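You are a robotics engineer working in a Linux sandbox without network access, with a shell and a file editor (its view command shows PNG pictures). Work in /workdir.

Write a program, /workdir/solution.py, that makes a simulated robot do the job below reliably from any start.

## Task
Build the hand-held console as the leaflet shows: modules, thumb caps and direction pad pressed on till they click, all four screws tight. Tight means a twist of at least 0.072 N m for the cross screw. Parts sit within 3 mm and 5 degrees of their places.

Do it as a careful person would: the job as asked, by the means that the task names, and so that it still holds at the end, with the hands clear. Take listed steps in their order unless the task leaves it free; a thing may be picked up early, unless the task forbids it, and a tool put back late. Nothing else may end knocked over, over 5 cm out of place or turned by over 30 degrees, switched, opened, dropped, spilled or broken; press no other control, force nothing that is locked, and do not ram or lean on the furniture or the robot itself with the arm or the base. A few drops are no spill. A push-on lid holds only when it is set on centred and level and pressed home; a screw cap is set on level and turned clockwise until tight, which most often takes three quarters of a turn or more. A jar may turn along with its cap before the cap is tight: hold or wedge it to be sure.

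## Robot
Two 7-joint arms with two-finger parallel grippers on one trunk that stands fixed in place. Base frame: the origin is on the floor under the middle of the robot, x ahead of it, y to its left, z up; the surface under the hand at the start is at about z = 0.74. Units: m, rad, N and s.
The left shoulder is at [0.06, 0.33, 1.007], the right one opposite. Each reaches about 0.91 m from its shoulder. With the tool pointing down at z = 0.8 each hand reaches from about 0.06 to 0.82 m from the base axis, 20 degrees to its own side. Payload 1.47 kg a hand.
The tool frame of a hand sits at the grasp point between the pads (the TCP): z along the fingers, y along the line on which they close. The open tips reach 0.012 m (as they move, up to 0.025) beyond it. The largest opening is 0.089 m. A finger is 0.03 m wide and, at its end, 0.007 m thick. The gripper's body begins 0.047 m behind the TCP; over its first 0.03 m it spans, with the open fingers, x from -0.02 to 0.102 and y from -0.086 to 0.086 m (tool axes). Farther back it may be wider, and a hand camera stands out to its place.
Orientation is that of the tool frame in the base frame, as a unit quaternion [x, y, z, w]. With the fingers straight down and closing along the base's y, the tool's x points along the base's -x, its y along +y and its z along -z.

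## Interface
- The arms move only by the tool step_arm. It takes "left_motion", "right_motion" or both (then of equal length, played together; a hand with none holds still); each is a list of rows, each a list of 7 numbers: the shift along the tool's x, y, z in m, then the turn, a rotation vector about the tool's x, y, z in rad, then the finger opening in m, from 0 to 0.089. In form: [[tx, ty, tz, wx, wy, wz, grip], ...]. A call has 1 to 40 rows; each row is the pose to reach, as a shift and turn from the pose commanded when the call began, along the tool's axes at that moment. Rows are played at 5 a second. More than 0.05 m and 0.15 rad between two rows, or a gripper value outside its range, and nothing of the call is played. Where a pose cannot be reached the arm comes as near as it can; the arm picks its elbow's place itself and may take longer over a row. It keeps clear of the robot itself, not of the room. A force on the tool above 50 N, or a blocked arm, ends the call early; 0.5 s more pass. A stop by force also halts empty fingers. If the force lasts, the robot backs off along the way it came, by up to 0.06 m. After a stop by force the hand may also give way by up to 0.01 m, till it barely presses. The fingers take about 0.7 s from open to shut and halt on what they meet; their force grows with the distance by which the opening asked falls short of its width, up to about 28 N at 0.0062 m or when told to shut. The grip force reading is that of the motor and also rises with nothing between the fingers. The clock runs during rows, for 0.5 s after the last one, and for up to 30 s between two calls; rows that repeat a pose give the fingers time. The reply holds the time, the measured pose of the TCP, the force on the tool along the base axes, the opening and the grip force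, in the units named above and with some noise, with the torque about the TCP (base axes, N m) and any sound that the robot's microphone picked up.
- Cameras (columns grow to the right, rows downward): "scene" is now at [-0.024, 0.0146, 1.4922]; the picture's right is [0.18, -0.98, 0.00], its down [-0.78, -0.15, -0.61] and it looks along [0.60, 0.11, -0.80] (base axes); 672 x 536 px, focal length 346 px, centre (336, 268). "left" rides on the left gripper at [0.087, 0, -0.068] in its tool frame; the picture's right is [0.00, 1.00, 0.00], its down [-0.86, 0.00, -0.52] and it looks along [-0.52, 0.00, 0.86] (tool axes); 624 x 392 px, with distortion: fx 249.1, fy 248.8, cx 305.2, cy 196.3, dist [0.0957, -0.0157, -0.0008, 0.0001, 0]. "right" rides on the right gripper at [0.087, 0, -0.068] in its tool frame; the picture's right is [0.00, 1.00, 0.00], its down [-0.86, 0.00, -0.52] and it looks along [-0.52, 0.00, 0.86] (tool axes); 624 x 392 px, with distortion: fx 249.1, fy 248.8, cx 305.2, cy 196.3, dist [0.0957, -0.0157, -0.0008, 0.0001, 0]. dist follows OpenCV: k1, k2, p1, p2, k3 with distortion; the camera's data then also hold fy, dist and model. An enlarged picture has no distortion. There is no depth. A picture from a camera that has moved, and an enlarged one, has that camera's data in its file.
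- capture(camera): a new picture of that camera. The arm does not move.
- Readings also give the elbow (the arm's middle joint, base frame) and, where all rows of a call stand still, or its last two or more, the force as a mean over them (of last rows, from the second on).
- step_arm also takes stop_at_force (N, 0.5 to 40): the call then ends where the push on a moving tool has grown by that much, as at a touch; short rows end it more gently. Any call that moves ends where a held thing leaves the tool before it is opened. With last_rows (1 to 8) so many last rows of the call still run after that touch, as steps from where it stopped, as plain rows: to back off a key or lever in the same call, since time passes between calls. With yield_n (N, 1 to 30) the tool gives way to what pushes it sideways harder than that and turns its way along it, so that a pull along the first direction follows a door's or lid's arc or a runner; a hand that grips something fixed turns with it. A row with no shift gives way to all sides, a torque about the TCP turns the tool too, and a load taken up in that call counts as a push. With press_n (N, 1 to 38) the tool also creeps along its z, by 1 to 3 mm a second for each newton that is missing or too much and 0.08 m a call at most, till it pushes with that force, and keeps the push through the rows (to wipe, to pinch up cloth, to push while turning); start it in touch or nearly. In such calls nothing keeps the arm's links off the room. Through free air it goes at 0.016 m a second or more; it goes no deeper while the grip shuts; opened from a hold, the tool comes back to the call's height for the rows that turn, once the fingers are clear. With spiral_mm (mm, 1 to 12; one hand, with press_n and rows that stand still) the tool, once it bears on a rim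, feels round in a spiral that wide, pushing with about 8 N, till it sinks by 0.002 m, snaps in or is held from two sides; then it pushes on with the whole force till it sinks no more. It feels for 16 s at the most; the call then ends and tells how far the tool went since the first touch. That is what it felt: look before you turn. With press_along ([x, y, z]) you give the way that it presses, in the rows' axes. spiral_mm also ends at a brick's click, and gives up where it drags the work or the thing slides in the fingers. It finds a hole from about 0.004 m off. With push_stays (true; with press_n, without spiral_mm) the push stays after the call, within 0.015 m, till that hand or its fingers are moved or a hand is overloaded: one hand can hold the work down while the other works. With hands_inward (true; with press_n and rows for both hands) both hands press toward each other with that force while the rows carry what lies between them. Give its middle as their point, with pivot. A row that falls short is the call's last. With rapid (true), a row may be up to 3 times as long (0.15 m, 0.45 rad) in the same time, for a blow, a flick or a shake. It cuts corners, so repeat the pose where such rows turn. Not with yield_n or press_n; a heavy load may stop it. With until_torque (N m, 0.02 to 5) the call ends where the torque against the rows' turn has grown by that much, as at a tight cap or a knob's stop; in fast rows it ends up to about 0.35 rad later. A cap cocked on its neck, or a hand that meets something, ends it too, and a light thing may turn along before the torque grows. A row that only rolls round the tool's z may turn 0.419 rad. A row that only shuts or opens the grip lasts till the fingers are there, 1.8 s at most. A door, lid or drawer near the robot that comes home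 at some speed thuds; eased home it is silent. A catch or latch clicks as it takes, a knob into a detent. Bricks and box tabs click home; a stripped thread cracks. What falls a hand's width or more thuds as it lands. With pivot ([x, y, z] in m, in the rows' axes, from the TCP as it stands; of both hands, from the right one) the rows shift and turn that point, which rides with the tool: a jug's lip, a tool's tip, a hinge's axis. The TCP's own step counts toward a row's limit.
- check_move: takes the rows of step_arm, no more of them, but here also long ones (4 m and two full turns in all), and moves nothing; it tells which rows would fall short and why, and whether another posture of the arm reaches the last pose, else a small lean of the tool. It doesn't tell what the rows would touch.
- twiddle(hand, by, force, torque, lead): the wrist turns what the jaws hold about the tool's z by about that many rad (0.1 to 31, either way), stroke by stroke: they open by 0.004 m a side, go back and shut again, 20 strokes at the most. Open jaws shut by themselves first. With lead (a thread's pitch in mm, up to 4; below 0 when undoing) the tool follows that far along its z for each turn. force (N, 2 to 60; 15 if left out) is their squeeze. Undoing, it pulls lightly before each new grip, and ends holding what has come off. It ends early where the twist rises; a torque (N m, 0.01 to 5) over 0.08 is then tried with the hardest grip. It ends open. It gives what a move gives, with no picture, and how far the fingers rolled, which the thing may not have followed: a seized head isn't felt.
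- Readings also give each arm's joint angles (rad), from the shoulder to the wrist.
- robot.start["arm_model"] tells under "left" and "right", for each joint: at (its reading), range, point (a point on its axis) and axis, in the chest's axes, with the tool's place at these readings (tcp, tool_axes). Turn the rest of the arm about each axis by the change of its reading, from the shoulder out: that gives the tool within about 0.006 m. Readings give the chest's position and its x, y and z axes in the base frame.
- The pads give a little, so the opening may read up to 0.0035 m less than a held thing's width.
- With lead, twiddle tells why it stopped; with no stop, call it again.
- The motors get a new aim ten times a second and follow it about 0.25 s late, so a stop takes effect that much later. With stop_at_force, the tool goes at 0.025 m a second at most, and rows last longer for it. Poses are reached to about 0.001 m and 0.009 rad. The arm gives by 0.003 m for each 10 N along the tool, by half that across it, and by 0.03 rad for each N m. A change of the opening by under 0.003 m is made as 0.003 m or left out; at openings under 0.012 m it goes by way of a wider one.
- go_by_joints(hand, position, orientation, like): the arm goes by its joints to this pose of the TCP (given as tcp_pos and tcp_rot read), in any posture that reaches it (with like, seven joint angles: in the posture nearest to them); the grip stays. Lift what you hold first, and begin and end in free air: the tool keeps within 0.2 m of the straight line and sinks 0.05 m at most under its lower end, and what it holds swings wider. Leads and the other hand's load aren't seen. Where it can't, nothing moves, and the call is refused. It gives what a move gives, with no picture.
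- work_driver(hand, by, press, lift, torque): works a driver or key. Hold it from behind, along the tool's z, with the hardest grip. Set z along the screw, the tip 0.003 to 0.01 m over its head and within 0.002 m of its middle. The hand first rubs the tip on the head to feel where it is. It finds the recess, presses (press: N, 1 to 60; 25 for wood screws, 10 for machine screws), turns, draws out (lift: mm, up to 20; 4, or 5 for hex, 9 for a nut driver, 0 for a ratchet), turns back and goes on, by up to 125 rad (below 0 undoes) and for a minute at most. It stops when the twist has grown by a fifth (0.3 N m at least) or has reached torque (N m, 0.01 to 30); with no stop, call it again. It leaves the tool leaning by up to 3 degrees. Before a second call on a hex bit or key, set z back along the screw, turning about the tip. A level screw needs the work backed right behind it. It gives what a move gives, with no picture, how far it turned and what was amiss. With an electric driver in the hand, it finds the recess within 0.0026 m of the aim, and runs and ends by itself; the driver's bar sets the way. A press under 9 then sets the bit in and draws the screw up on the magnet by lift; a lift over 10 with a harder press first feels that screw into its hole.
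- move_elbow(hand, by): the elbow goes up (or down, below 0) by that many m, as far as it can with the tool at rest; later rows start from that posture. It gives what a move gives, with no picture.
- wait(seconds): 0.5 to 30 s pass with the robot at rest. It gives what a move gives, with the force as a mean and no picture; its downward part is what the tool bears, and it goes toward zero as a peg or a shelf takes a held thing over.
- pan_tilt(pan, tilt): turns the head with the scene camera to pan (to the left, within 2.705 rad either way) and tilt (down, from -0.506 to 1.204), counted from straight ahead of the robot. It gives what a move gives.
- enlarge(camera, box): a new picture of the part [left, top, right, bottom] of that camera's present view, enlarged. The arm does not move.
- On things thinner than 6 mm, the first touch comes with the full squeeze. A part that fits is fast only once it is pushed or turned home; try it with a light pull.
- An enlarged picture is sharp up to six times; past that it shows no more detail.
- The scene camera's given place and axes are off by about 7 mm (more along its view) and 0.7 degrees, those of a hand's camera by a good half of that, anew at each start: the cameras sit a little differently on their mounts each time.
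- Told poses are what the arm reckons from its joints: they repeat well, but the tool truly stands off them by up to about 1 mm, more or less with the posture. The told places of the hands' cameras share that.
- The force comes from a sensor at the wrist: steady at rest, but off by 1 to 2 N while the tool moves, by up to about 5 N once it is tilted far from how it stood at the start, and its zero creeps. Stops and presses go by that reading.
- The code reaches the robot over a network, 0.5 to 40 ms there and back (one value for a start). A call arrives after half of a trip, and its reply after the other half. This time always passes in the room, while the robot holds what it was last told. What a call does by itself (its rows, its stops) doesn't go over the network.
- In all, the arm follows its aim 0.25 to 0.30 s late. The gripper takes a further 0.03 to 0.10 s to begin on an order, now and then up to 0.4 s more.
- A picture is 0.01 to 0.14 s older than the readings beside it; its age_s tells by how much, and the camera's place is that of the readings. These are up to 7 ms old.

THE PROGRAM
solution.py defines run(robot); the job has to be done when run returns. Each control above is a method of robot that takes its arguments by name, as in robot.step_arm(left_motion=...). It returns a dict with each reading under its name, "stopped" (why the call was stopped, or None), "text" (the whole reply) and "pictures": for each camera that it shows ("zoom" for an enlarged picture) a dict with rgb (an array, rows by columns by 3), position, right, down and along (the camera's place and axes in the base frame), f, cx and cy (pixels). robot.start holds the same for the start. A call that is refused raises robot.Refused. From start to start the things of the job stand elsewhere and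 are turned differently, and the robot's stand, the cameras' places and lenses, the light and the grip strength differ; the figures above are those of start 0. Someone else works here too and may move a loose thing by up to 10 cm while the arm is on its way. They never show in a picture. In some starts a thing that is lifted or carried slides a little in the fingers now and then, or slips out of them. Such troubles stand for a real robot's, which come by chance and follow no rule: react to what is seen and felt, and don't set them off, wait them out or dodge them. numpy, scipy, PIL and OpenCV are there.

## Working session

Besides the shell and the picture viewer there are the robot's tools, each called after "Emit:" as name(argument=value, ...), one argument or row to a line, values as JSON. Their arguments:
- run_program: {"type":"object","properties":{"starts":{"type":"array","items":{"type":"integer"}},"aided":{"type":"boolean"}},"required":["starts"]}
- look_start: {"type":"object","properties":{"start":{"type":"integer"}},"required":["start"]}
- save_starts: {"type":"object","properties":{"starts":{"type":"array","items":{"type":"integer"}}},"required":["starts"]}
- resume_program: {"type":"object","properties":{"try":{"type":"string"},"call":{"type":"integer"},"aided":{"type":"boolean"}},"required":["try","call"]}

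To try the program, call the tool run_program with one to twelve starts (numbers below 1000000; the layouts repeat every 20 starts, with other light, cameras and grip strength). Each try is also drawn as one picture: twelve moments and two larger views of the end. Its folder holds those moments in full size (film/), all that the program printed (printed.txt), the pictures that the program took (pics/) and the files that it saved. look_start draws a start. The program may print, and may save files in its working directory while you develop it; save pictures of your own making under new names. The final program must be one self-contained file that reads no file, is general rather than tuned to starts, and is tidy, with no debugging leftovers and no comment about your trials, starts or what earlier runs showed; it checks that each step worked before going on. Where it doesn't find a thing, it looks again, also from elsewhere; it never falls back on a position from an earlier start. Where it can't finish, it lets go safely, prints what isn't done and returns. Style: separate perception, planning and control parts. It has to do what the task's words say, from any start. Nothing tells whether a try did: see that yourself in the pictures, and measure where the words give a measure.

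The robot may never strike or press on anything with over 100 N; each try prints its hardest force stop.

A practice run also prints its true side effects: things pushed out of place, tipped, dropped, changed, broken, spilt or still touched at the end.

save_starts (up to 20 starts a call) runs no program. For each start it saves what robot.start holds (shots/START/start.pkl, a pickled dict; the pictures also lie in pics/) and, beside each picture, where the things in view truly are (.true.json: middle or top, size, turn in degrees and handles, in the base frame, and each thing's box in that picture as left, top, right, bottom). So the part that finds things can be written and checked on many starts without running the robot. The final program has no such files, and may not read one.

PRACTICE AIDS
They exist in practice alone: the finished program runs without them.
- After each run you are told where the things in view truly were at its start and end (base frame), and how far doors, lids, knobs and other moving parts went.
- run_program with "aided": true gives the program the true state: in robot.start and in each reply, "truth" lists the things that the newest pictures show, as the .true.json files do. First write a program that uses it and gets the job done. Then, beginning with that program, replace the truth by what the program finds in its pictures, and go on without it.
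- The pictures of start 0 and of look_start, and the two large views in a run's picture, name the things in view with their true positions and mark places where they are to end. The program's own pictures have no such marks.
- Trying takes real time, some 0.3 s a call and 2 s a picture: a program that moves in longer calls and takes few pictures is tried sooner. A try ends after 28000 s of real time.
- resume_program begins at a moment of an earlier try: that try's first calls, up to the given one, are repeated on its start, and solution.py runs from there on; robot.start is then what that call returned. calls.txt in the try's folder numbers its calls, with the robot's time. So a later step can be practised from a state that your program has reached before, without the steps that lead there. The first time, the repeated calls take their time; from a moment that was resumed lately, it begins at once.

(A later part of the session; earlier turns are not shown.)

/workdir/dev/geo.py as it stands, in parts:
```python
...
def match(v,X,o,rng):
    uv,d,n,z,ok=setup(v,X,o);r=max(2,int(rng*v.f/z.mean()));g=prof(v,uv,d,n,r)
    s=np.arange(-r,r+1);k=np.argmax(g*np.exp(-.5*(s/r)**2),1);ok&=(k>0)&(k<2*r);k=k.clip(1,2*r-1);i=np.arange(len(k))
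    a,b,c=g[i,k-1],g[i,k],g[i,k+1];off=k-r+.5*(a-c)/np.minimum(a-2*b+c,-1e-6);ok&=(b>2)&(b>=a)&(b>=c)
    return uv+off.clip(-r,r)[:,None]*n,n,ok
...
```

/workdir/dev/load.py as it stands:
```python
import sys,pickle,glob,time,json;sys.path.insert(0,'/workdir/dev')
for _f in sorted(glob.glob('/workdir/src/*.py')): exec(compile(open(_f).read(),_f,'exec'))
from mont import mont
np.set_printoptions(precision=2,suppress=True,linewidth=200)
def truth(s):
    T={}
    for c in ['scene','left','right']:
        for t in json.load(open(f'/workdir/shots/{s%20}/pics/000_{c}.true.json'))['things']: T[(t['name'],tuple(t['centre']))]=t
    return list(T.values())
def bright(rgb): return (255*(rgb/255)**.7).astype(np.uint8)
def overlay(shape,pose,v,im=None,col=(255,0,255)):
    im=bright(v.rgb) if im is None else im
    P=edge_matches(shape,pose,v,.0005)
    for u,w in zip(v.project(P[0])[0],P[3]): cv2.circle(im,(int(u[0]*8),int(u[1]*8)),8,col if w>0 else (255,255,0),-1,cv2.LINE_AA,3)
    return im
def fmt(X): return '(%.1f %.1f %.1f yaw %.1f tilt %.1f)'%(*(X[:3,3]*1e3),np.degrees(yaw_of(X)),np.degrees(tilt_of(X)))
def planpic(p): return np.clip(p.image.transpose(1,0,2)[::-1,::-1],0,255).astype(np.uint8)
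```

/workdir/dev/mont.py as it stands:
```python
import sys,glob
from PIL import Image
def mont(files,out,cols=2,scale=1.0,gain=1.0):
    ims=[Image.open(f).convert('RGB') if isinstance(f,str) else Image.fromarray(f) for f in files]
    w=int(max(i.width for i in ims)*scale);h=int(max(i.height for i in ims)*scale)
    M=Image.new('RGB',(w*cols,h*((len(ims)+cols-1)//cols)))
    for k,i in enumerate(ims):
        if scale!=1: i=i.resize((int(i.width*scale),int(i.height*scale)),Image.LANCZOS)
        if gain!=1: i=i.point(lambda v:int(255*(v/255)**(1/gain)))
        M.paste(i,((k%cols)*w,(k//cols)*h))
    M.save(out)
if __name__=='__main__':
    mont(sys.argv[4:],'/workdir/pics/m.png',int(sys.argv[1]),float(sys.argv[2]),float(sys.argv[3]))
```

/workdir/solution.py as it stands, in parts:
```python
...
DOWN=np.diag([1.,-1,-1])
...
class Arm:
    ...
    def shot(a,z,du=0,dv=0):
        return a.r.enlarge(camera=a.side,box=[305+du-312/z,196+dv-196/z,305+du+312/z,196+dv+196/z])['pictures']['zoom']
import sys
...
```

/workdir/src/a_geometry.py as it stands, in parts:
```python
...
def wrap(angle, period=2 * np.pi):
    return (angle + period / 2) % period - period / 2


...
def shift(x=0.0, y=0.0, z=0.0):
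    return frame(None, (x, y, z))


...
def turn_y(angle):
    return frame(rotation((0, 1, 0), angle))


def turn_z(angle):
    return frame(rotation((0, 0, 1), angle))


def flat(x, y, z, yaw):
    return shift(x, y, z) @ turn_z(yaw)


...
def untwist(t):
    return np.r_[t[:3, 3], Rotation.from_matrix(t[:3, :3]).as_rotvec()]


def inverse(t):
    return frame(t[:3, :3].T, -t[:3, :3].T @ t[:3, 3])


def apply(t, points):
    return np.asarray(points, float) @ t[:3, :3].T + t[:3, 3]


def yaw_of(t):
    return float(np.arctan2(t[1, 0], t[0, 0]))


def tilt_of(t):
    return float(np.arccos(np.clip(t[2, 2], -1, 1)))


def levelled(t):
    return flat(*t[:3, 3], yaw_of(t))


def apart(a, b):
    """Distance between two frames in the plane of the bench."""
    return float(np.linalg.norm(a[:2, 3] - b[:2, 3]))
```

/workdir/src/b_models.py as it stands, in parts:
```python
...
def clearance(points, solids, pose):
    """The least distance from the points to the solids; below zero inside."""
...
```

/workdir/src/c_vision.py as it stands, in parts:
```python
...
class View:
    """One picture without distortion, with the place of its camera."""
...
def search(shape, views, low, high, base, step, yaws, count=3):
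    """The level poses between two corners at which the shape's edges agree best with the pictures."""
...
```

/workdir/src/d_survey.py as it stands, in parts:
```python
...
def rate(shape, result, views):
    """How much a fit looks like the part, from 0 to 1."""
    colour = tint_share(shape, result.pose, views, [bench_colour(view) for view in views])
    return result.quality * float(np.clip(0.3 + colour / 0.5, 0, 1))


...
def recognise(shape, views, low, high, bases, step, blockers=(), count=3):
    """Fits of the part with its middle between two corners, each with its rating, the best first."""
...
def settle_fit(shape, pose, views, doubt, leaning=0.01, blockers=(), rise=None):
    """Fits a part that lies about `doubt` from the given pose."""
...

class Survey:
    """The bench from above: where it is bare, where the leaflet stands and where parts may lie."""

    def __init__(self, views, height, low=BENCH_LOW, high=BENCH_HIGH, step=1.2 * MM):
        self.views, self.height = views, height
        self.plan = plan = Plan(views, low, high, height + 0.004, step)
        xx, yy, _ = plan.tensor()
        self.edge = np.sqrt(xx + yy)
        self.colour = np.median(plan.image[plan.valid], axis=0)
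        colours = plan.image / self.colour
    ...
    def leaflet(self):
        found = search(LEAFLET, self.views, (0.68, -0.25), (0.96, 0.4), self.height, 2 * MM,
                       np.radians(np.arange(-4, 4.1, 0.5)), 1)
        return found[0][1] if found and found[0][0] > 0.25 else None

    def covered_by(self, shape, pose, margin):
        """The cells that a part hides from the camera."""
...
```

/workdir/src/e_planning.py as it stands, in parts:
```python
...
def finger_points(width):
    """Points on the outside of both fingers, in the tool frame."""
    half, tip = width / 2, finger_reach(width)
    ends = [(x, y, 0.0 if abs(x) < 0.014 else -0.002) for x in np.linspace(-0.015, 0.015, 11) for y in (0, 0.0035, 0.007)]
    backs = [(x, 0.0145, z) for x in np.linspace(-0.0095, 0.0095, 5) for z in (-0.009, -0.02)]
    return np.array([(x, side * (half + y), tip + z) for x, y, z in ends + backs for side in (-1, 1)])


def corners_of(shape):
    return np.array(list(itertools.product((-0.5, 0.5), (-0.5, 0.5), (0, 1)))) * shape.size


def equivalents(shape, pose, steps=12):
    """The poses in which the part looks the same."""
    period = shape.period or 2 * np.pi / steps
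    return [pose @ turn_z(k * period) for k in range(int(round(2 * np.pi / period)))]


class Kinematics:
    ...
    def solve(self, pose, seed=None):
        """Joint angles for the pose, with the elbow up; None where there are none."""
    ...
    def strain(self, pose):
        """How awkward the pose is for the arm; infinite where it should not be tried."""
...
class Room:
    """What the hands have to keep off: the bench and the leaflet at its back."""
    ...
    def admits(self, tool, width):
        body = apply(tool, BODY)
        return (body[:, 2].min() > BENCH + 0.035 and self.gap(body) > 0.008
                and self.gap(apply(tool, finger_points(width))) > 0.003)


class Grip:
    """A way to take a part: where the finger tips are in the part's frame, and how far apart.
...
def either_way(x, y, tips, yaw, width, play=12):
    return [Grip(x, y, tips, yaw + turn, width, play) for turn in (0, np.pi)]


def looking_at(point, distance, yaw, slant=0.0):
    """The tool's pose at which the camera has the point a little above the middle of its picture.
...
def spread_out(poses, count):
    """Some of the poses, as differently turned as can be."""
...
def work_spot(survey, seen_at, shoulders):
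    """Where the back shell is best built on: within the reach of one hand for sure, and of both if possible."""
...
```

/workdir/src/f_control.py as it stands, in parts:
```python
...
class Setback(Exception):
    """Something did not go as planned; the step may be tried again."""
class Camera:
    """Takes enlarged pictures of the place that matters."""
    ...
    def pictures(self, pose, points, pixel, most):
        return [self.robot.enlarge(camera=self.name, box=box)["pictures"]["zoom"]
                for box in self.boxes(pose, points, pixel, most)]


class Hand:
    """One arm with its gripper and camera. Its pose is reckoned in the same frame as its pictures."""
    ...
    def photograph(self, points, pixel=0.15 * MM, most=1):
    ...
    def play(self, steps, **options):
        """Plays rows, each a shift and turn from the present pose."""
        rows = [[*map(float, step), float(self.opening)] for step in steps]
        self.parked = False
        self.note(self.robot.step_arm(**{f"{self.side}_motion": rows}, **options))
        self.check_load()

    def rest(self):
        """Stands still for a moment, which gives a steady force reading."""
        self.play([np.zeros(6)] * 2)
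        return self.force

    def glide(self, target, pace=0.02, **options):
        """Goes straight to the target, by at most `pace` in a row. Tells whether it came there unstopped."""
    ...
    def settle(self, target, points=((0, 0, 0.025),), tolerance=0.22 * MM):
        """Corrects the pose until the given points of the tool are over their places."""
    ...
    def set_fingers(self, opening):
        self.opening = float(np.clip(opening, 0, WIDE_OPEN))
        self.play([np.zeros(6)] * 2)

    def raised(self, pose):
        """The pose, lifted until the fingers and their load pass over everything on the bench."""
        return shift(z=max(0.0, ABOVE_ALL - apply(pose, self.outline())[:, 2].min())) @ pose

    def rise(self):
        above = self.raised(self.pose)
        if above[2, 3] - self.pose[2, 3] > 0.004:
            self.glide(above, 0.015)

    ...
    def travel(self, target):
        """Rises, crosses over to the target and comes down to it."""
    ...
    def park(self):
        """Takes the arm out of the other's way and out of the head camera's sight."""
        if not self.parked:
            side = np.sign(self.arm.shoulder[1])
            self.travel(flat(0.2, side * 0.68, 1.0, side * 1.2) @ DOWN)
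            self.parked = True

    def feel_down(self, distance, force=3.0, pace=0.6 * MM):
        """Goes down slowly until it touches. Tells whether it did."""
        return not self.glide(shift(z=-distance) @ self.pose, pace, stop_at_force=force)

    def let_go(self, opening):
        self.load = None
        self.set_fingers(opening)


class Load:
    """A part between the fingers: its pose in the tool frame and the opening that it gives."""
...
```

```bash
cd /workdir; python3 - <<'E'
p='src/d_survey.py';s=open(p).read()
s=s.replace('''class Survey:
''','''def track(shape, pose, views, doubt, blockers=()):
    """Fits a level part whose place is known to within `doubt` and whose turn is about known."""
    step = max(0.4 * MM, doubt / 12)
    swing = 0 if shape.period == 0 else min(0.3, doubt / shape.radius)
    yaws = yaw_of(pose) + np.linspace(-swing, swing, 2 * int(swing * shape.radius / (2 * step)) + 1)
    found = search(shape, views, pose[:2, 3] - doubt, pose[:2, 3] + doubt, pose[2, 3], step, yaws, 2)
    fits = [settle_fit(shape, start, views, 2 * step, blockers=blockers) for start in [pose] + [p for _, p in found]]
    return max(fits, key=lambda result: result.quality)


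def best_turn(shape, pose, views, doubt, leaning, blockers=()):
    """The best fit among the turns at which the part looks nearly the same, with its rating."""
    count = 1 if shape.period < 6 else 4 if shape is PROCESSOR else 2
    fits = [settle_fit(shape, pose @ turn_z(2 * np.pi * k / count), views, doubt, leaning, blockers)
            for k in range(count)]
    return max(((rate(shape, result, views), result) for result in fits), key=lambda entry: entry[0])


def bounds(shape, pose, margin):
    """The corners of a box round the part."""
    signs = np.array(list(itertools.product((-0.5, 0.5), (-0.5, 0.5), (0, 1))))
    return apply(pose, signs * (shape.size + [2 * margin, 2 * margin, 0]))


class Survey:
''')
open(p,'w').write(s)
E
cat > src/g_job.py <<'E'


# ======================================================================== the job

class Step:
    """One part and its seat in the console.

    `guide` is the fitted part that the seat belongs to, `entry` the height over the seat at which the part
    first meets it, and `clicks` whether it has to be pressed home.
    """

    def __init__(self, shape, seat, guide, grips, entry, clicks=False):
        self.shape, self.seat, self.guide, self.grips = shape, shift(*np.array(seat) * MM), guide, grips
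        self.entry, self.clicks = entry * MM, clicks


QUARTER = np.pi / 2
BACK_GRIPS = either_way(0, -53.5, 4.5, 0, 3, 20) + either_way(0, 53.5, 4.5, 0, 3, 14)
INNER_STEPS = [
    *(Step(SPEAKER, (x, -31, 3), BACK, [Grip(0, 0, 4.8, 0, 28)], 4) for x in (-57.5, 57.5)),
    Step(BATTERY, (0, 7, 3), BACK, either_way(0, 0, 4.8, QUARTER, 60), 4),
    Step(BOARD, (0, 4, 14), BACK, either_way(86, -16, 15, QUARTER, 28.7), 7),
    Step(AMPLIFIER, (33.25, 4, 17), BOARD, either_way(-6, 0, 2.5, 0, 34), 6, True),
    Step(PROCESSOR, (-23.75, 4, 17), BOARD, either_way(0, 0, 2.5, 0, 40), 6, True),
    Step(SCREEN, (0, 4, 35), BOARD, either_way(0, 0, -2, 0, 58), 5),
    Step(FRONT, (0, 0, 15), BACK, either_way(0, -39, 22.5, 0, 32, 16), 26),
]
OUTER_STEPS = [
    Step(PAD, (-86, -12, 36.4), FRONT, [Grip(0, 0, 9, 0, 27)], 7, True),
    *(Step(CAP, (x, 23, 36), FRONT, [Grip(0, 0, 10.5, 0, 19)], 10, True) for x in (-86, 86)),
]


class Workshop:
    """The hands, the head camera and what is known of the bench and of the console."""

    def __init__(self, robot):
        self.robot = robot
        self.room = Room()
        self.hands = [Hand(robot, side, self.room) for side in ("left", "right")]
        self.head = Camera(robot, "scene", robot.start["pictures"]["scene"])
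        self.survey = None
        self.console = None
        self.fitted = []
        self.last_seen = {}
        self.refuted = []

    # ---------------------------------------------------------------- looking

    def look_over_bench(self, pan=0.1):
        for hand in self.hands:
            hand.park()
        self.robot.pan_tilt(pan=pan, tilt=0.88)
        camera = View(self.robot.capture(camera="scene")["pictures"]["scene"]).camera
        area = np.array([(x, y, BENCH) for x in (0.2, 0.94) for y in (-0.5, 0.7)])
        self.survey = Survey([View(picture) for picture in self.head.pictures(camera, area, 0.7 * MM, 8)], BENCH)
        foot = self.survey.leaflet()
        if foot is not None:
            self.room.foot = shift(-0.008) @ foot

    def use(self, hand):
        for other in self.hands:
            if other is not hand:
                other.park()
        return hand

    def blockers(self, but=None):
        return [(shape.solids, self.console @ seat) for shape, seat in self.fitted if shape is not but]

    def candidates(self, shape):
        survey = self.survey
        points = survey.plan.points
        allowed = (points[..., 0] < self.room.foot[0, 3]) & (points[..., 1] < 0.6) & (points[..., 1] > -0.5)
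        if self.console is not None and shape is not BACK:
            allowed &= ~survey.covered_by(BACK, self.console, 0)
        rated = [(rating - 0.3 * sum(kind is shape and apart(pose, place) < 0.012 for kind, place in self.refuted), pose)
                 for rating, pose in survey.candidates(shape, allowed)]
        return [pose for rating, pose in sorted(rated, key=lambda entry: -entry[0]) if rating > 0]

    def viewpoint(self, point, distance, hands):
        """A hand and a pose from which its camera looks down on the point."""
        options = []
        for hand in hands:
            outward = np.arctan2(*(point - hand.arm.shoulder)[1::-1])
            far = 3 * np.linalg.norm(point - hand.arm.shoulder) + 0.2 * hand.parked
            for turn, slant in itertools.product((0, -0.7, 0.7, -1.5, 1.5, 3), (0, -0.3, 0.3, -0.6)):
                pose = hand.raised(looking_at(point, distance, outward + turn, slant))
                if self.room.admits(pose, WIDE_OPEN):
                    options.append((hand.arm.strain(pose) + far + 2 * abs(slant) + 0.05 * abs(turn), hand, pose))
                    if options[-1][0] < far + 0.25:
                        break
        cost, hand, pose = min(options, key=lambda option: option[0], default=(np.inf, None, None))
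        if not np.isfinite(cost):
            raise Setback("no hand can look there")
        return hand, pose

    def inspect(self, shape, guess, doubt, hands=None):
        """Looks closely for the part near a guessed pose. Returns its fit, or None where it is not there."""
        distance = max(0.19, 1.9 * (shape.radius + doubt))
        hand, pose = self.viewpoint(guess[:3, 3], distance, hands or self.hands)
        self.use(hand).opening = WIDE_OPEN
        hand.travel(pose)
        if hand.width < WIDE_OPEN - 0.005:
            hand.set_fingers(WIDE_OPEN)
        step = float(np.clip(shape.radius / 60, 0.35 * MM, 1.5 * MM))
        around = guess[:3, 3] + (shape.radius + doubt) * np.array([(1, 1, 0), (1, -1, 0), (-1, 1, 0), (-1, -1, 0)])
        views = hand.photograph(around, step / 2, 2)
        blockers = self.blockers(but=shape)
        rated = recognise(shape, views, guess[:2, 3] - doubt, guess[:2, 3] + doubt, hand.bench + shape.rests, step,
                          blockers)
        if not rated or rated[0][0] < 0.3:
            return None
        pose = rated[0][1].pose
        views = hand.photograph(bounds(shape, pose, 0.004), 0.15 * MM, 3)
        rating, result = best_turn(shape, pose, views, step, 0.25 if shape is BOARD else 0.01, blockers)
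        return result if rating > 0.55 else None

    def find(self, shape):
        """Looks for a loose part until a close look confirms it."""
        if shape in self.last_seen:
            result = self.inspect(shape, self.last_seen.pop(shape), 0.03)
            if result is not None:
                return result.pose
            self.look_over_bench()
        for pan in (0.1, -0.15, 0.35, 0.1):
            for guess in self.candidates(shape)[:3]:
                result = self.inspect(shape, guess, 0.028)
                if result is not None:
                    return result.pose
                self.refuted.append((shape, guess))
            self.look_over_bench(pan)
        raise Setback(f"no {shape.name} is to be seen")

    def calibrate(self, hand, pose):
        """Finds how the hand's camera sits, by looking at the back shell from many sides. Returns the shell's pose."""
        self.use(hand).set_fingers(WIDE_OPEN)
        poses = [hand.raised(looking_at(apply(pose, (x, 0, 0)), distance, yaw, slant))
                 for x, distance, slant in ((0, 0.2, 0), (0.04, 0.21, 0.37), (-0.04, 0.21, 0.37), (0, 0.24, -0.35))
                 for yaw in np.radians([0, 45, -45, 90, -90, 135, -135, 180])]
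        poses = [p for p in poses if self.room.admits(p, WIDE_OPEN) and hand.arm.strain(p) < 1.5]
        if len(poses) < 3:
            raise Setback("the back shell cannot be seen from enough sides")
        sightings = []
        for tool in sorted(spread_out(poses, 7), key=lambda p: hand.arm.solve(p)[6]):
            hand.travel(tool)
            views = hand.photograph(bounds(BACK, pose, 0.008), 0.2 * MM, 3)
            result = track(BACK, pose, views, 0.012 if len(sightings) < 3 else 0.005, self.blockers(but=BACK))
            result = fit(BACK, result.pose, views, [0.005] * 3 + [0.02] * 3, np.array([1.5, 1, 0.6, 0.4]) * MM,
                         self.blockers(but=BACK))
            if result.quality > 0.55:
                sightings.append((views[0].told, hand.mount, result))
                hand.mount, pose, misses = camera_mount(sightings)
        if len(sightings) < min(5, len(poses)) or max(misses) > 1 * MM:
            hand.mount = np.eye(4)
            raise Setback("the looks at the back shell do not agree")
        hand.bench, hand.calibrated = pose[2, 3], True
        return pose

    # ---------------------------------------------------------------- choosing

    def grip_cost(self, hand, tool, grip):
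        if not self.room.admits(tool, grip.opening):
            return np.inf
        cost = hand.arm.strain(tool)
        return cost if np.isinf(cost) else max(cost, hand.arm.strain(shift(z=0.05) @ tool))

    def pick_cost(self, hand, pose, grip):
        return self.grip_cost(hand, pose @ grip.tool, grip)

    def seat_cost(self, hand, seat, grip):
        fingers = apply(seat @ grip.tool, finger_points(grip.width + 6 * MM))
        room = min(clearance(fingers + [0, 0, 1.5 * MM], *blocker) for blocker in self.blockers())
        return self.grip_cost(hand, seat @ grip.tool, grip) + 1000 * max(0.0, 2 * MM - room)

    def choose(self, shape, pose, seats, grips, cost_there):
        """The cheapest way from a pose to one of the seats: its cost, hand, grip, the pose as gripped and the seat."""
        options = []
        for hand, grip in itertools.product(self.hands, grips):
            here = min(((self.pick_cost(hand, p, grip), p) for p in equivalents(shape, pose)), key=lambda e: e[0])
            if np.isfinite(here[0]):
                there = min(((cost_there(hand, seat, grip), seat) for seat in seats), key=lambda e: e[0])
                options.append((here[0] + there[0] + 0.1 * hand.parked, hand, grip, here[1], there[1]))
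        return min(options, key=lambda option: option[0], default=(np.inf, None, None, None, None))

    # ---------------------------------------------------------------- handling

    def pick(self, hand, shape, pose, grip):
        """Takes the part, after a last look from the side of the fingers and from just above it."""
        self.last_seen[shape] = pose
        self.use(hand).rise()
        hand.opening = grip.opening
        lift = shift(z=max(0.0, shape.size[2] - grip.place[2]) + 0.012)
        aside = hand.raised(lift @ pose @ grip.tool @ shift(-0.05, 0, -0.02))
        if np.isinf(self.grip_cost(hand, aside, grip)):
            aside = hand.raised(shift(z=0.03) @ lift @ pose @ grip.tool)
        hand.travel(aside)
        if abs(hand.width - grip.opening) > 3 * MM:
            hand.set_fingers(grip.opening)
        blockers = self.blockers(but=shape)
        views = hand.photograph(bounds(shape, pose, 0.008), most=2)
        result = self.sharpen(shape, pose, views, 0.006, blockers)
        hand.travel(lift @ result.pose @ grip.tool)
        last = hand.photograph(bounds(shape, result.pose, 0.003), most=2)
        pose = settle_fit(shape, result.pose, views + last, 1 * MM, 0.02, blockers).pose
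        if settle_fit(shape, pose, last, 0.4 * MM, blockers=blockers).quality < 0.45:
            raise Setback(f"the {shape.name} is no longer where it was")
        grasp = pose @ grip.tool
        hand.settle(lift @ grasp, tolerance=0.4 * MM)
        if not hand.glide(grasp, 1.5 * MM, stop_at_force=3.5):
            raise Setback(f"the fingers met something beside the {shape.name}")
        hand.settle(grasp, tolerance=0.6 * MM)
        hand.set_fingers(grip.width - 8 * MM)
        if not -3.6 * MM < hand.width - grip.width < 2 * MM:
            hand.set_fingers(grip.opening)
            raise Setback(f"the fingers did not close on the {shape.name}")
        hold = inverse(hand.pose) @ pose
        hold[1, 3] = inverse(grip.tool)[1, 3]
        hand.load = Load(shape, hold, hand.width)
        hand.glide(shift(z=0.006) @ hand.pose, 2 * MM)
        hand.rise()

    def sharpen(self, shape, pose, views, doubt, blockers):
        if tilt_of(pose) > 0.06:
            result = settle_fit(shape, pose, views, doubt / 2, 0.06, blockers)
        else:
            result = track(shape, levelled(pose), views, doubt, blockers)
        if result.quality < 0.5:
            raise Setback(f"the {shape.name} is no longer where it was")
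        return result

    def check_hold(self, hand):
        """Measures how the part sits between the fingers."""
        load = hand.load
        views = hand.photograph(bounds(load.shape, hand.pose @ load.hold, 0.005), most=3)
        expected = hand.pose @ load.hold
        swing = 1e-4 if load.shape.period == 0 else 0.05
        result = fit(load.shape, expected, views, [0.002, 0.002, 0.4 * MM, 0.03, 0.03, swing],
                     np.array([2.5, 1.5, 0.8, 0.5, 0.3]) * MM)
        if result.quality < 0.45:
            raise Setback(f"the {load.shape.name} does not sit in the fingers as it should")
        load.hold = inverse(hand.pose) @ result.pose

    def put_down(self, hand, pose, opening):
        """Sets the held part on the bench."""
        load = hand.load
        pose = flat(*pose[:2, 3], hand.bench, yaw_of(pose))
        hand.travel(hand.raised(pose @ inverse(load.hold)))
        self.check_hold(hand)
        hand.travel(shift(z=0.005) @ pose @ inverse(load.hold))
        hand.feel_down(0.008)
        self.last_seen[load.shape] = hand.pose @ load.hold
        hand.let_go(opening)
        hand.rise()

    def guide_pose(self, step):
        return self.console @ next(seat for shape, seat in self.fitted if shape is step.guide)

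    def sight_console(self, hand, step, views, doubt):
        """Corrects the console's pose by the fitted part that the step's seat belongs to."""
        before = self.guide_pose(step)
        blockers = self.blockers(but=step.guide)
        if doubt > 1.5 * MM:
            result = track(step.guide, levelled(before), views, doubt, blockers)
        else:
            result = settle_fit(step.guide, before, views, doubt, 0.004, blockers)
        if result.quality < 0.45:
            raise Setback("the console is no longer where it was")
        self.console = result.pose @ inverse(before) @ self.console

    def photograph_seat(self, hand, step):
        seat = self.console @ step.seat
        reach = max(0.05, step.shape.radius + 0.015)
        points = bounds(step.guide, self.guide_pose(step), 0.003)
        points = seat[:3, 3] + np.clip(points - seat[:3, 3], -reach, reach)
        views = hand.photograph(points, most=3)
        for view in views:
            if hand.load is not None:
                view.covers.append((hand.load.shape.solids, hand.pose @ hand.load.hold))
        return views

    def offer(self, hand, step, turn):
        """Brings the held part just over its seat, measuring both on the way. Returns the tool's pose at the seat."""
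        def target():
            return self.console @ step.seat @ turn @ inverse(hand.load.hold)
        aside = shift(0, 0.1, 0) if step.shape is FRONT else np.eye(4)
        aside = self.console @ aside @ inverse(self.console) @ target() @ shift(0 if step.shape is FRONT else -0.06)
        hand.travel(hand.raised(shift(z=step.entry + 0.03) @ aside))
        self.check_hold(hand)
        views = self.photograph_seat(hand, step)
        self.sight_console(hand, step, views, 0.006)
        hand.travel(shift(z=step.entry + 0.005) @ target())
        self.check_hold(hand)
        self.sight_console(hand, step, views + self.photograph_seat(hand, step), 0.8 * MM)
        corners = apply(hand.load.hold, corners_of(step.shape)[::2] * 0.7)
        hand.settle(shift(z=step.entry + 0.002) @ target(), corners)
        return target()

    def install(self, step):
        pose = self.find(step.shape)
        seats = equivalents(step.shape, self.console @ step.seat)
        cost, hand, grip, pose, seat = self.choose(step.shape, pose, seats, step.grips, self.seat_cost)
        if np.isinf(cost):
            raise Setback("no way")
        turn = inverse(self.console @ step.seat) @ seat
        self.pick(hand, step.shape, pose, grip)
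        target = self.offer(hand, step, turn)
        self.insert(hand, step, target, grip)
        self.verify(hand, step, turn)
        self.fitted.append((step.shape, step.seat))
        self.last_seen.pop(step.shape)

    def insert(self, hand, step, target, grip):
        hand.rest()
        spare = 0.004 if step.shape is FRONT else -0.0015
        hand.feel_down(hand.pose[2, 3] - target[2, 3] - spare)
        hand.rest()
        print("short by", round(1e3 * (hand.pose[2, 3] - target[2, 3]), 2))
        if step.clicks:
            for force in (10, 20, 30):
                hand.play([np.zeros(6)] * 8, press_n=force)
                print("short by", round(1e3 * (hand.pose[2, 3] - target[2, 3]), 2))
                if "click" in hand.text:
                    break
        hand.let_go(grip.width + 7 * MM)
        hand.glide(shift(z=0.012) @ hand.pose, 3 * MM)
        hand.rise()

    def verify(self, hand, step, turn):
        seat = self.console @ step.seat @ turn
        tool = hand.pose
        hand.opening = WIDE_OPEN
        hand.glide(shift(z=0.01) @ tool)
        views = hand.photograph(bounds(step.shape, seat, 0.03), most=2)
        hand.glide(shift(z=0.02) @ tool @ shift(-0.07))
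        views += hand.photograph(bounds(step.shape, seat, 0.03), most=2)
        result = settle_fit(step.shape, seat, views, 2 * MM, 0.1, self.blockers())
        before = self.guide_pose(step)
        guide = settle_fit(step.guide, before, views, 1.5 * MM, 0.004,
                           self.blockers(but=step.guide) + [(step.shape.solids, result.pose)])
        self.console = guide.pose @ inverse(before) @ self.console
        print("seated", step.shape.name, untwist(inverse(self.console @ step.seat @ turn) @ result.pose) * 1e3,
              round(result.quality, 2), round(guide.quality, 2))

    def set_up(self):
        self.look_over_bench()
        seen_at = self.candidates(BACK)[0]
        pose = self.find(BACK)
        left, right = self.hands
        pose = self.calibrate(left, pose)
        spot = work_spot(self.survey, seen_at, [hand.arm.shoulder for hand in self.hands])
        spot = spot @ inverse(seen_at) @ pose if apart(spot, seen_at) < 1e-6 else spot
        if abs(wrap(yaw_of(seen_at) - yaw_of(pose))) > QUARTER and apart(spot, pose) > 1e-6:
            spot = spot @ turn_z(np.pi)
        if apart(spot, pose) > 1e-6:
            cost, hand, grip, pose, spot = self.choose(BACK, pose, [spot], BACK_GRIPS, lambda h, s, g: (
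                self.grip_cost(h, s @ g.tool, g) if h.calibrated else np.inf))
            self.pick(hand, BACK, pose, grip)
            self.put_down(hand, spot, grip.opening)
            pose = self.find(BACK)
        self.console = self.calibrate(right, pose)
        self.fitted = [(BACK, np.eye(4))]


def run(robot):
    shop = Workshop(robot)
    shop.set_up()
    for step in INNER_STEPS + OUTER_STEPS:
        shop.install(step)
E
cat > dev/harness.py <<'E'


# ---------------- dev harness
import sys, pickle, time, traceback, os, re
np.set_printoptions(precision=2, suppress=True, linewidth=220)
_LOG = open('log.txt', 'w', buffering=1)
_print = print
def print(*a): _print(*a, file=_LOG); _SAID.append(' '.join(map(str, a)))
_SAID = []
def log(*a): _print(*a, file=_LOG)
def fmt(X): return '(%.1f %.1f %.1f yaw %.1f tilt %.1f)' % (*(X[:3, 3] * 1e3), np.degrees(yaw_of(X)), np.degrees(tilt_of(X)))
SHAPES = {s.name + ('*' if s is SCREW else ''): s for s in globals().values() if isinstance(s, Shape)}
class Spy:
    def __init__(s, r, n=0): s.r = r; s.n = n; s.start = r.start; s.Refused = r.Refused; s.t = time.time(); s.truth = {}; s.pics = 0
    def __getattr__(s, name):
        f = getattr(s.r, name)
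        def call(**k):
            t = time.time()
            try: o = f(**k)
            except s.Refused as e: log('  REFUSED', name, e); s.n += COUNT_REFUSED; raise
            s.n += 1
            for x in o.get('truth', []) or []: s.truth.setdefault(x['name'], []).append(x)
            if name in ('enlarge', 'capture'):
                for p in o['pictures'].values(): p['n'] = s.n
                return o
            side = k.get('hand') or ('left' if 'left_motion' in k else 'right')
            rows = k.get(side + '_motion'); rest = {a: b for a, b in k.items() if not a.endswith('motion') and a not in ('hand', 'position', 'orientation', 'like')}
            extra = ' | '.join(l for l in o['text'].split('\n') if l.strip() and not re.match(r'(time|left_|right_|chest|head pan|truth)', l))
            R = Rotation.from_quat(o[side + '_tcp_rot']).as_matrix()
            log('  #%d t%.0f r%.1f %s %s' % (s.n, o['time'], time.time() - t, name[:4], side[0]), '%dx%s' % (len(rows), np.array(rows[-1]) * 1e3) if rows else np.array(o[side + '_joint angles']), rest or '',
                'p', np.array(o[side + '_tcp_pos']) * 1e3, 'F', np.array(o[side + '_force']), 'M', np.array(o[side + '_moment']), 'w%.1f g%.0f' % (o[side + '_grip_width'] * 1e3, o[side + '_grasp_force']), extra[:400])
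            return o
        return call
COUNT_REFUSED = 0
_view = View.__init__
def _vinit(s, picture, *a, **k): _view(s, picture, *a, **k); s.n = picture.get('n', 0); s.picture = picture
View.__init__ = _vinit
_FITS = []
def _wrap(name):
    f = getattr(Workshop, name)
    def g(s, *a, **k):
        log('>', name, *[x.name if isinstance(x, Shape) else x.side if isinstance(x, Hand) else x.shape.name if isinstance(x, Step) else fmt(x) if getattr(x, 'shape', 0) == (4, 4) else '' for x in a], '[%.0fs]' % (time.time() - s.robot.t))
        return f(s, *a, **k)
    setattr(Workshop, name, g)
for _n in [n for n in vars(Workshop) if n[0] != '_' and not n.endswith('cost') and n not in ('use', 'blockers', 'guide_pose', 'viewpoint', 'photograph_seat', 'sharpen') and callable(getattr(Workshop, n))]: _wrap(_n)
_depth = [0]
def _spyfit(name):
    f = globals()[name]
    def g(shape, *a, **k):
        _depth[0] += 1
        try: r = f(shape, *a, **k)
        finally: _depth[0] -= 1
        if _depth[0] == 0:
            views = next(x for x in a if isinstance(x, list) and x and isinstance(x[0], View))
            rating, res = (r[0] if r else (0, None)) if isinstance(r, list) else r if isinstance(r, tuple) else (-1, r)
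            if res is not None:
                log('   ', name, shape.name, [v.n for v in views], fmt(res.pose), 'q%.2f s%.0f' % (res.quality, res.support), 'rating %.2f' % rating if rating >= 0 else '',
                    'moved', untwist(inverse(a[0]) @ res.pose) * 1e3 if getattr(a[0], 'shape', 0) == (4, 4) else '')
                if len(views[0].covers): _FITS.append((name, [n for n, x in SHAPES.items() if x is shape][0], res.pose, a[0] if getattr(a[0], 'shape', 0) == (4, 4) else None, [(v.n, {k: x for k, x in v.picture.items() if k != 'rgb'}, v.mount, v.covers) for v in views]))
        return r
    globals()[name] = g
for _n in ('fit', 'settle_fit', 'track', 'best_turn', 'recognise'): _spyfit(_n)
_cm = camera_mount
def camera_mount(s):
    r = _cm(s); log('    mount', untwist(r[0]) * 1e3, fmt(r[1]), np.array(r[2]) * 1e3); return r
class _P(pickle.Pickler):
    def persistent_id(s, o):
        if isinstance(o, Spy): return ('robot',)
        if isinstance(o, Shape): return ('shape', [n for n, x in SHAPES.items() if x is o][0])
        if isinstance(o, Survey): return ('survey', [v.picture for v in o.views])
        if isinstance(o, type) and o.__name__ in globals() and globals()[o.__name__] is o and o.__module__ == Workshop.__module__: return ('class', o.__name__)
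def checkpoint(shop, tag):
    with open('ck_%s.pkl' % tag, 'wb') as f: _P(f).dump((shop.robot.n, shop))
    log('CHECKPOINT', tag, 'call', shop.robot.n)
def restore(robot, path):
    spy = Spy(robot)
    class U(pickle.Unpickler):
        def persistent_load(s, p):
            return spy if p[0] == 'robot' else SHAPES[p[1]] if p[0] == 'shape' else globals()[p[1]] if p[0] == 'class' else Survey([View(x) for x in p[1]], BENCH)
    spy.n, shop = U(open(path, 'rb')).load()
    return shop
def run(robot):
    try: main(robot)
    except Exception: log(traceback.format_exc()); _SAID.append(traceback.format_exc()[-600:])
    pickle.dump(_FITS, open('fits.pkl', 'wb'))
    _print('\n'.join(_SAID)[-1500:])
E
cat > dev/m1.py <<'E'
def main(robot):
    shop = Workshop(Spy(robot))
    shop.set_up(); checkpoint(shop, 'setup')
    for k, step in enumerate(INNER_STEPS[:3]):
        shop.install(step); checkpoint(shop, k)
E
cat > mk <<'E'
#!/bin/bash
cd /workdir
if [ -n "$1" ]; then cat src/*.py dev/harness.py dev/$1.py > solution.py; else cat src/*.py > solution.py; fi
python3 -m py_compile solution.py && (python3 -m pyflakes solution.py 2>/dev/null | grep -v redefinition | head)
E
chmod +x mk; ./mk m1
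cat > dev/x6.py <<'E'
exec(open('/workdir/dev/load.py').read())
d=pickle.load(open('shots/0/start.pkl','rb'))
class R: start=d
shop=Workshop(R);L,Rr=shop.hands
t=time.time()
for p in (flat(.5,.1,.76,0)@DOWN,flat(.75,.33,.76,0)@DOWN,flat(.2,.68,1,1.2)@DOWN,flat(.3,0,.76,2.5)@DOWN,flat(.45,0,.8,-.5)@DOWN@turn_y(1.24),flat(.45,0,.8,1.)@DOWN@turn_y(1.24),looking_at([.57,.1,.74],.2,0)):
    print(L.arm.solve(p),L.arm.strain(p),p[:3,2],(p@CAMERA)[:3,3])
print(time.time()-t)
ims=[]
for s in (3,4,5,7,9,10,15,18):
    V=[View(x) for x in pickle.load(open(f'dev/surveys/{s}.pkl','rb'))[1:]];S=Survey(V,.74);shop.survey=S
    b=shop.candidates(BACK)[0];t=time.time();w=work_spot(S,b,[h.arm.shoulder for h in shop.hands]);print(s,fmt(b),fmt(w),time.time()-t)
    im=np.clip(S.plan.image,0,255).astype(np.uint8);im[S.bare]=im[S.bare]*.5+[0,0,100]
    cv2.polylines(im,[((bounds(BACK,w,0)[[0,2,6,4],:2]-S.plan.low)/S.plan.step).astype(np.int32)],True,(255,0,0),3);ims.append(im.transpose(1,0,2)[::-1,::-1].copy())
mont(ims,'pics/m.png',3,.45)
E
python3 dev/x6.py
```

```text
[0.48 0.43 0.   2.14 0.   0.57 0.48] 0.04817458323076673 [ 0.  0. -1.] [0.59 0.1  0.83]
[-0.    1.03 -0.    1.06  0.    1.04 -0.  ] 2.9252873487584096e-05 [ 0.  0. -1.] [0.84 0.33 0.83]
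[-1.19 -0.33 -0.    2.28  0.    1.19  0.01] 0.0009519386609443625 [ 0.  0. -1.] [0.23 0.76 1.07]
[ 0.94  0.22  0.    2.48  0.    0.45 -2.84] 1.145147425454668 [ 0.  0. -1.] [0.23 0.05 0.83]
None inf [ 0.83 -0.45 -0.32] [0.42 0.02 0.9 ]
[ 1.11  0.89 -0.    1.54 -0.95  1.64  2.55] 0.34976304461678503 [ 0.51  0.8  -0.32] [ 0.43 -0.03  0.9 ]
[ 0.48  0.16 -0.    2.35 -0.52  0.34  0.95] 0.1597360437625813 [ 0.37  0.   -0.93] [0.57 0.1  0.94]
0.029938936233520508
3 (388.8 188.5 739.9 yaw 84.2 tilt 1.0) (296.0 -76.0 739.9 yaw 104.2 tilt 0.0) 0.4801952838897705
4 (397.9 208.0 740.8 yaw -157.1 tilt 0.3) (408.0 -100.0 740.8 yaw -147.1 tilt 0.0) 0.4116649627685547
5 (612.0 -36.2 737.6 yaw -85.2 tilt 0.2) (440.0 100.0 737.6 yaw -35.2 tilt 0.0) 0.41176438331604004
7 (603.5 182.8 741.6 yaw -84.2 tilt 0.4) (448.0 -284.0 741.6 yaw -94.2 tilt 0.0) 0.4093458652496338
9 (446.3 106.0 739.3 yaw -22.8 tilt 0.5) (446.3 106.0 739.3 yaw -22.8 tilt 0.0) 0.4005711078643799
10 (563.5 58.3 740.4 yaw 89.5 tilt 0.7) (312.0 28.0 740.4 yaw 99.5 tilt 0.0) 0.3958902359008789
15 (469.8 226.8 739.6 yaw 177.3 tilt 0.4) (360.0 -44.0 739.6 yaw 157.3 tilt 0.0) 0.41619372367858887
18 (691.4 115.6 740.8 yaw 89.6 tilt 0.3) (408.0 -60.0 740.8 yaw 89.6 tilt 0.0) 0.41256284713745117
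```

View /workdir/pics/m.png

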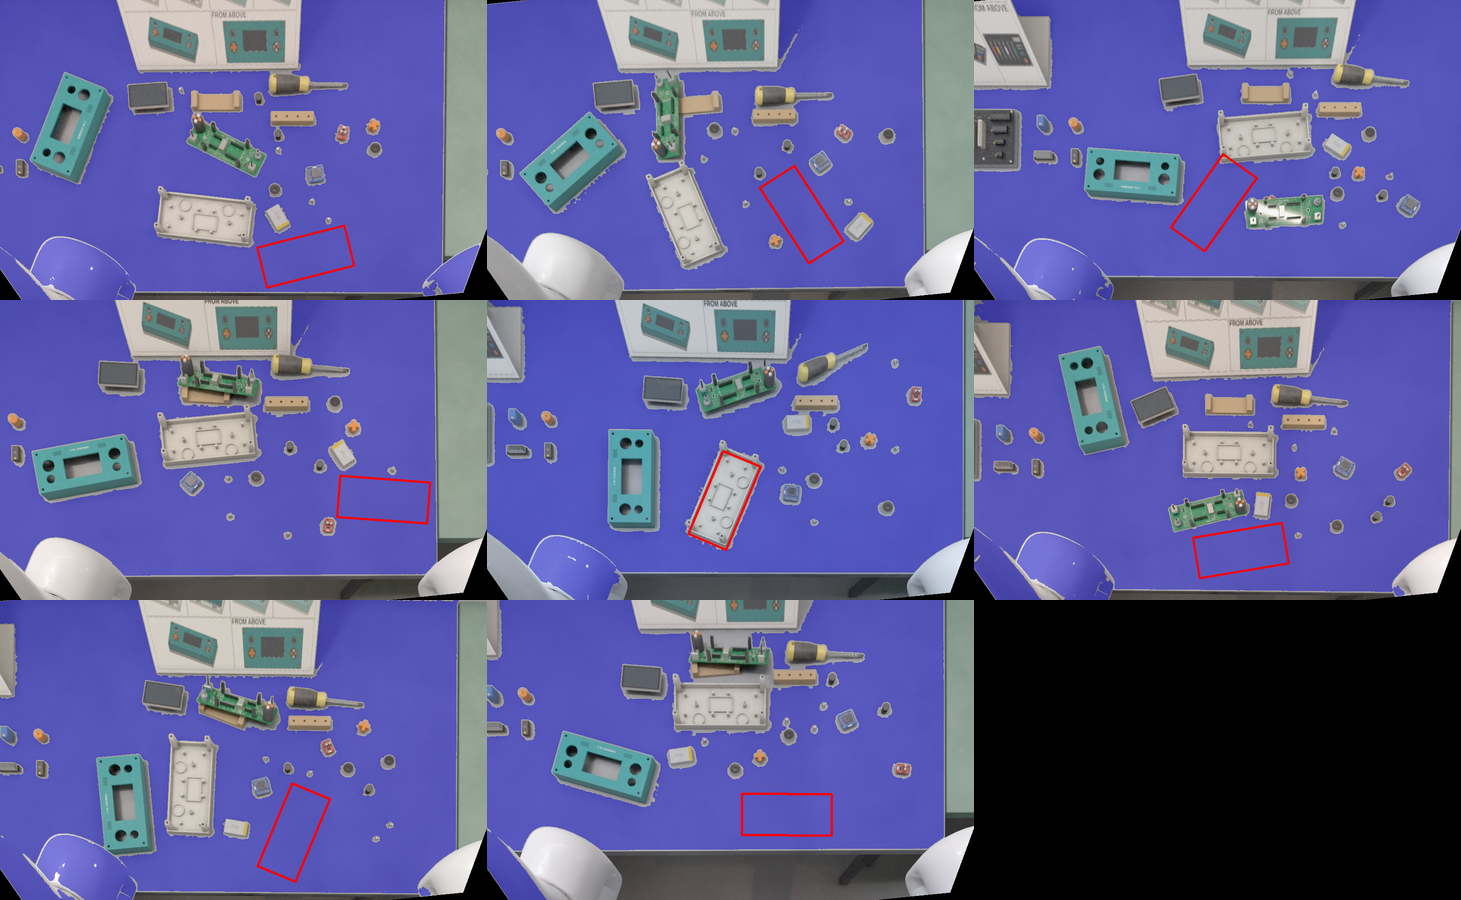

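Emit:
run_program(
  starts=[0],
)

```text
start 0: the program ran to its end; ended at 112 s after 101 calls; force stops 0; side effects: none; picture: runs/008_start0/film.png
truly, at the start (base frame, m): beige back shell middle [0.573, 0.107, 0.76], turned -92.0 degrees; silver flat battery middle [0.385, -0.046, 0.745], turned 127.0 degrees; green main board middle [0.687, 0.122, 0.77], turned -90.0 degrees; black screen middle [0.632, 0.345, 0.757], turned -59.0 degrees; teal front shell middle [0.445, 0.411, 0.754], turned -63.0 degrees; round speaker middle [0.665, -0.201, 0.744], turned 134.0 degrees; round speaker middle [0.461, -0.31, 0.744], turned 36.0 degrees; blue processor module middle [0.424, 0.12, 0.747], turned -41.0 degrees; red amplifier module middle [0.542, -0.322, 0.747], turned -96.0 degrees; black thumb cap middle [0.591, -0.218, 0.748], turned -160.0 degrees; black thumb cap middle [0.413, -0.238, 0.748], turned -40.0 degrees; orange direction pad middle [0.518, -0.083, 0.747], turned 12.0 degrees; cross screw middle [0.656, -0.18, 0.744], turned 110.0 degrees; cross screw middle [0.765, -0.036, 0.744], turned -73.0 degrees; cross screw middle [0.606, -0.064, 0.744], turned 72.0 degrees; screw block middle [0.654, -0.085, 0.747], turned -90.0 degrees
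truly, at the end (base frame, m): beige back shell middle [0.312, 0.117, 0.76], turned -113.0 degrees; silver flat battery middle [0.385, -0.046, 0.745], turned 127.0 degrees; green main board middle [0.687, 0.122, 0.77], turned -90.0 degrees; black screen middle [0.632, 0.345, 0.757], turned -59.0 degrees; teal front shell middle [0.445, 0.411, 0.754], turned -63.0 degrees; round speaker middle [0.665, -0.201, 0.744], turned 134.0 degrees; blue processor module middle [0.424, 0.12, 0.747], turned -41.0 degrees; red amplifier module middle [0.542, -0.322, 0.747], turned -96.0 degrees; black thumb cap middle [0.591, -0.218, 0.748], turned -160.0 degrees; black thumb cap middle [0.413, -0.238, 0.748], turned -40.0 degrees; orange direction pad middle [0.518, -0.083, 0.747], turned 12.0 degrees; cross screw middle [0.656, -0.18, 0.744], turned 110.0 degrees; cross screw middle [0.606, -0.064, 0.744], turned 72.0 degrees; processor chip middle [0.524, 0.715, 0.749], turned -90.0 degrees; black memory chip middle [0.524, 0.63, 0.745], turned 0.0 degrees
py", line 1573, in g
    return f(s, *a, **k)
  File "solution.py", line 1522, in set_up
    self.console = self.calibrate(right, pose)
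                   ~~~~~~~~~~~~~~^^^^^^^^^^^^^
  File "solution.py", line 1573, in g
    return f(s, *a, **k)
  File "solution.py", line 1307, in calibrate
    hand.travel(tool)
    ~~~~~~~~~~~^^^^^^
  File "solution.py", line 1138, in travel
    self.swing(above)
    ~~~~~~~~~~^^^^^^^
  File "solution.py", line 1125, in swing
    raise Setback(f"the move was refused ({refusal})")
<run_path>.Setback: the move was refused (it found no way there; nothing moved)
```

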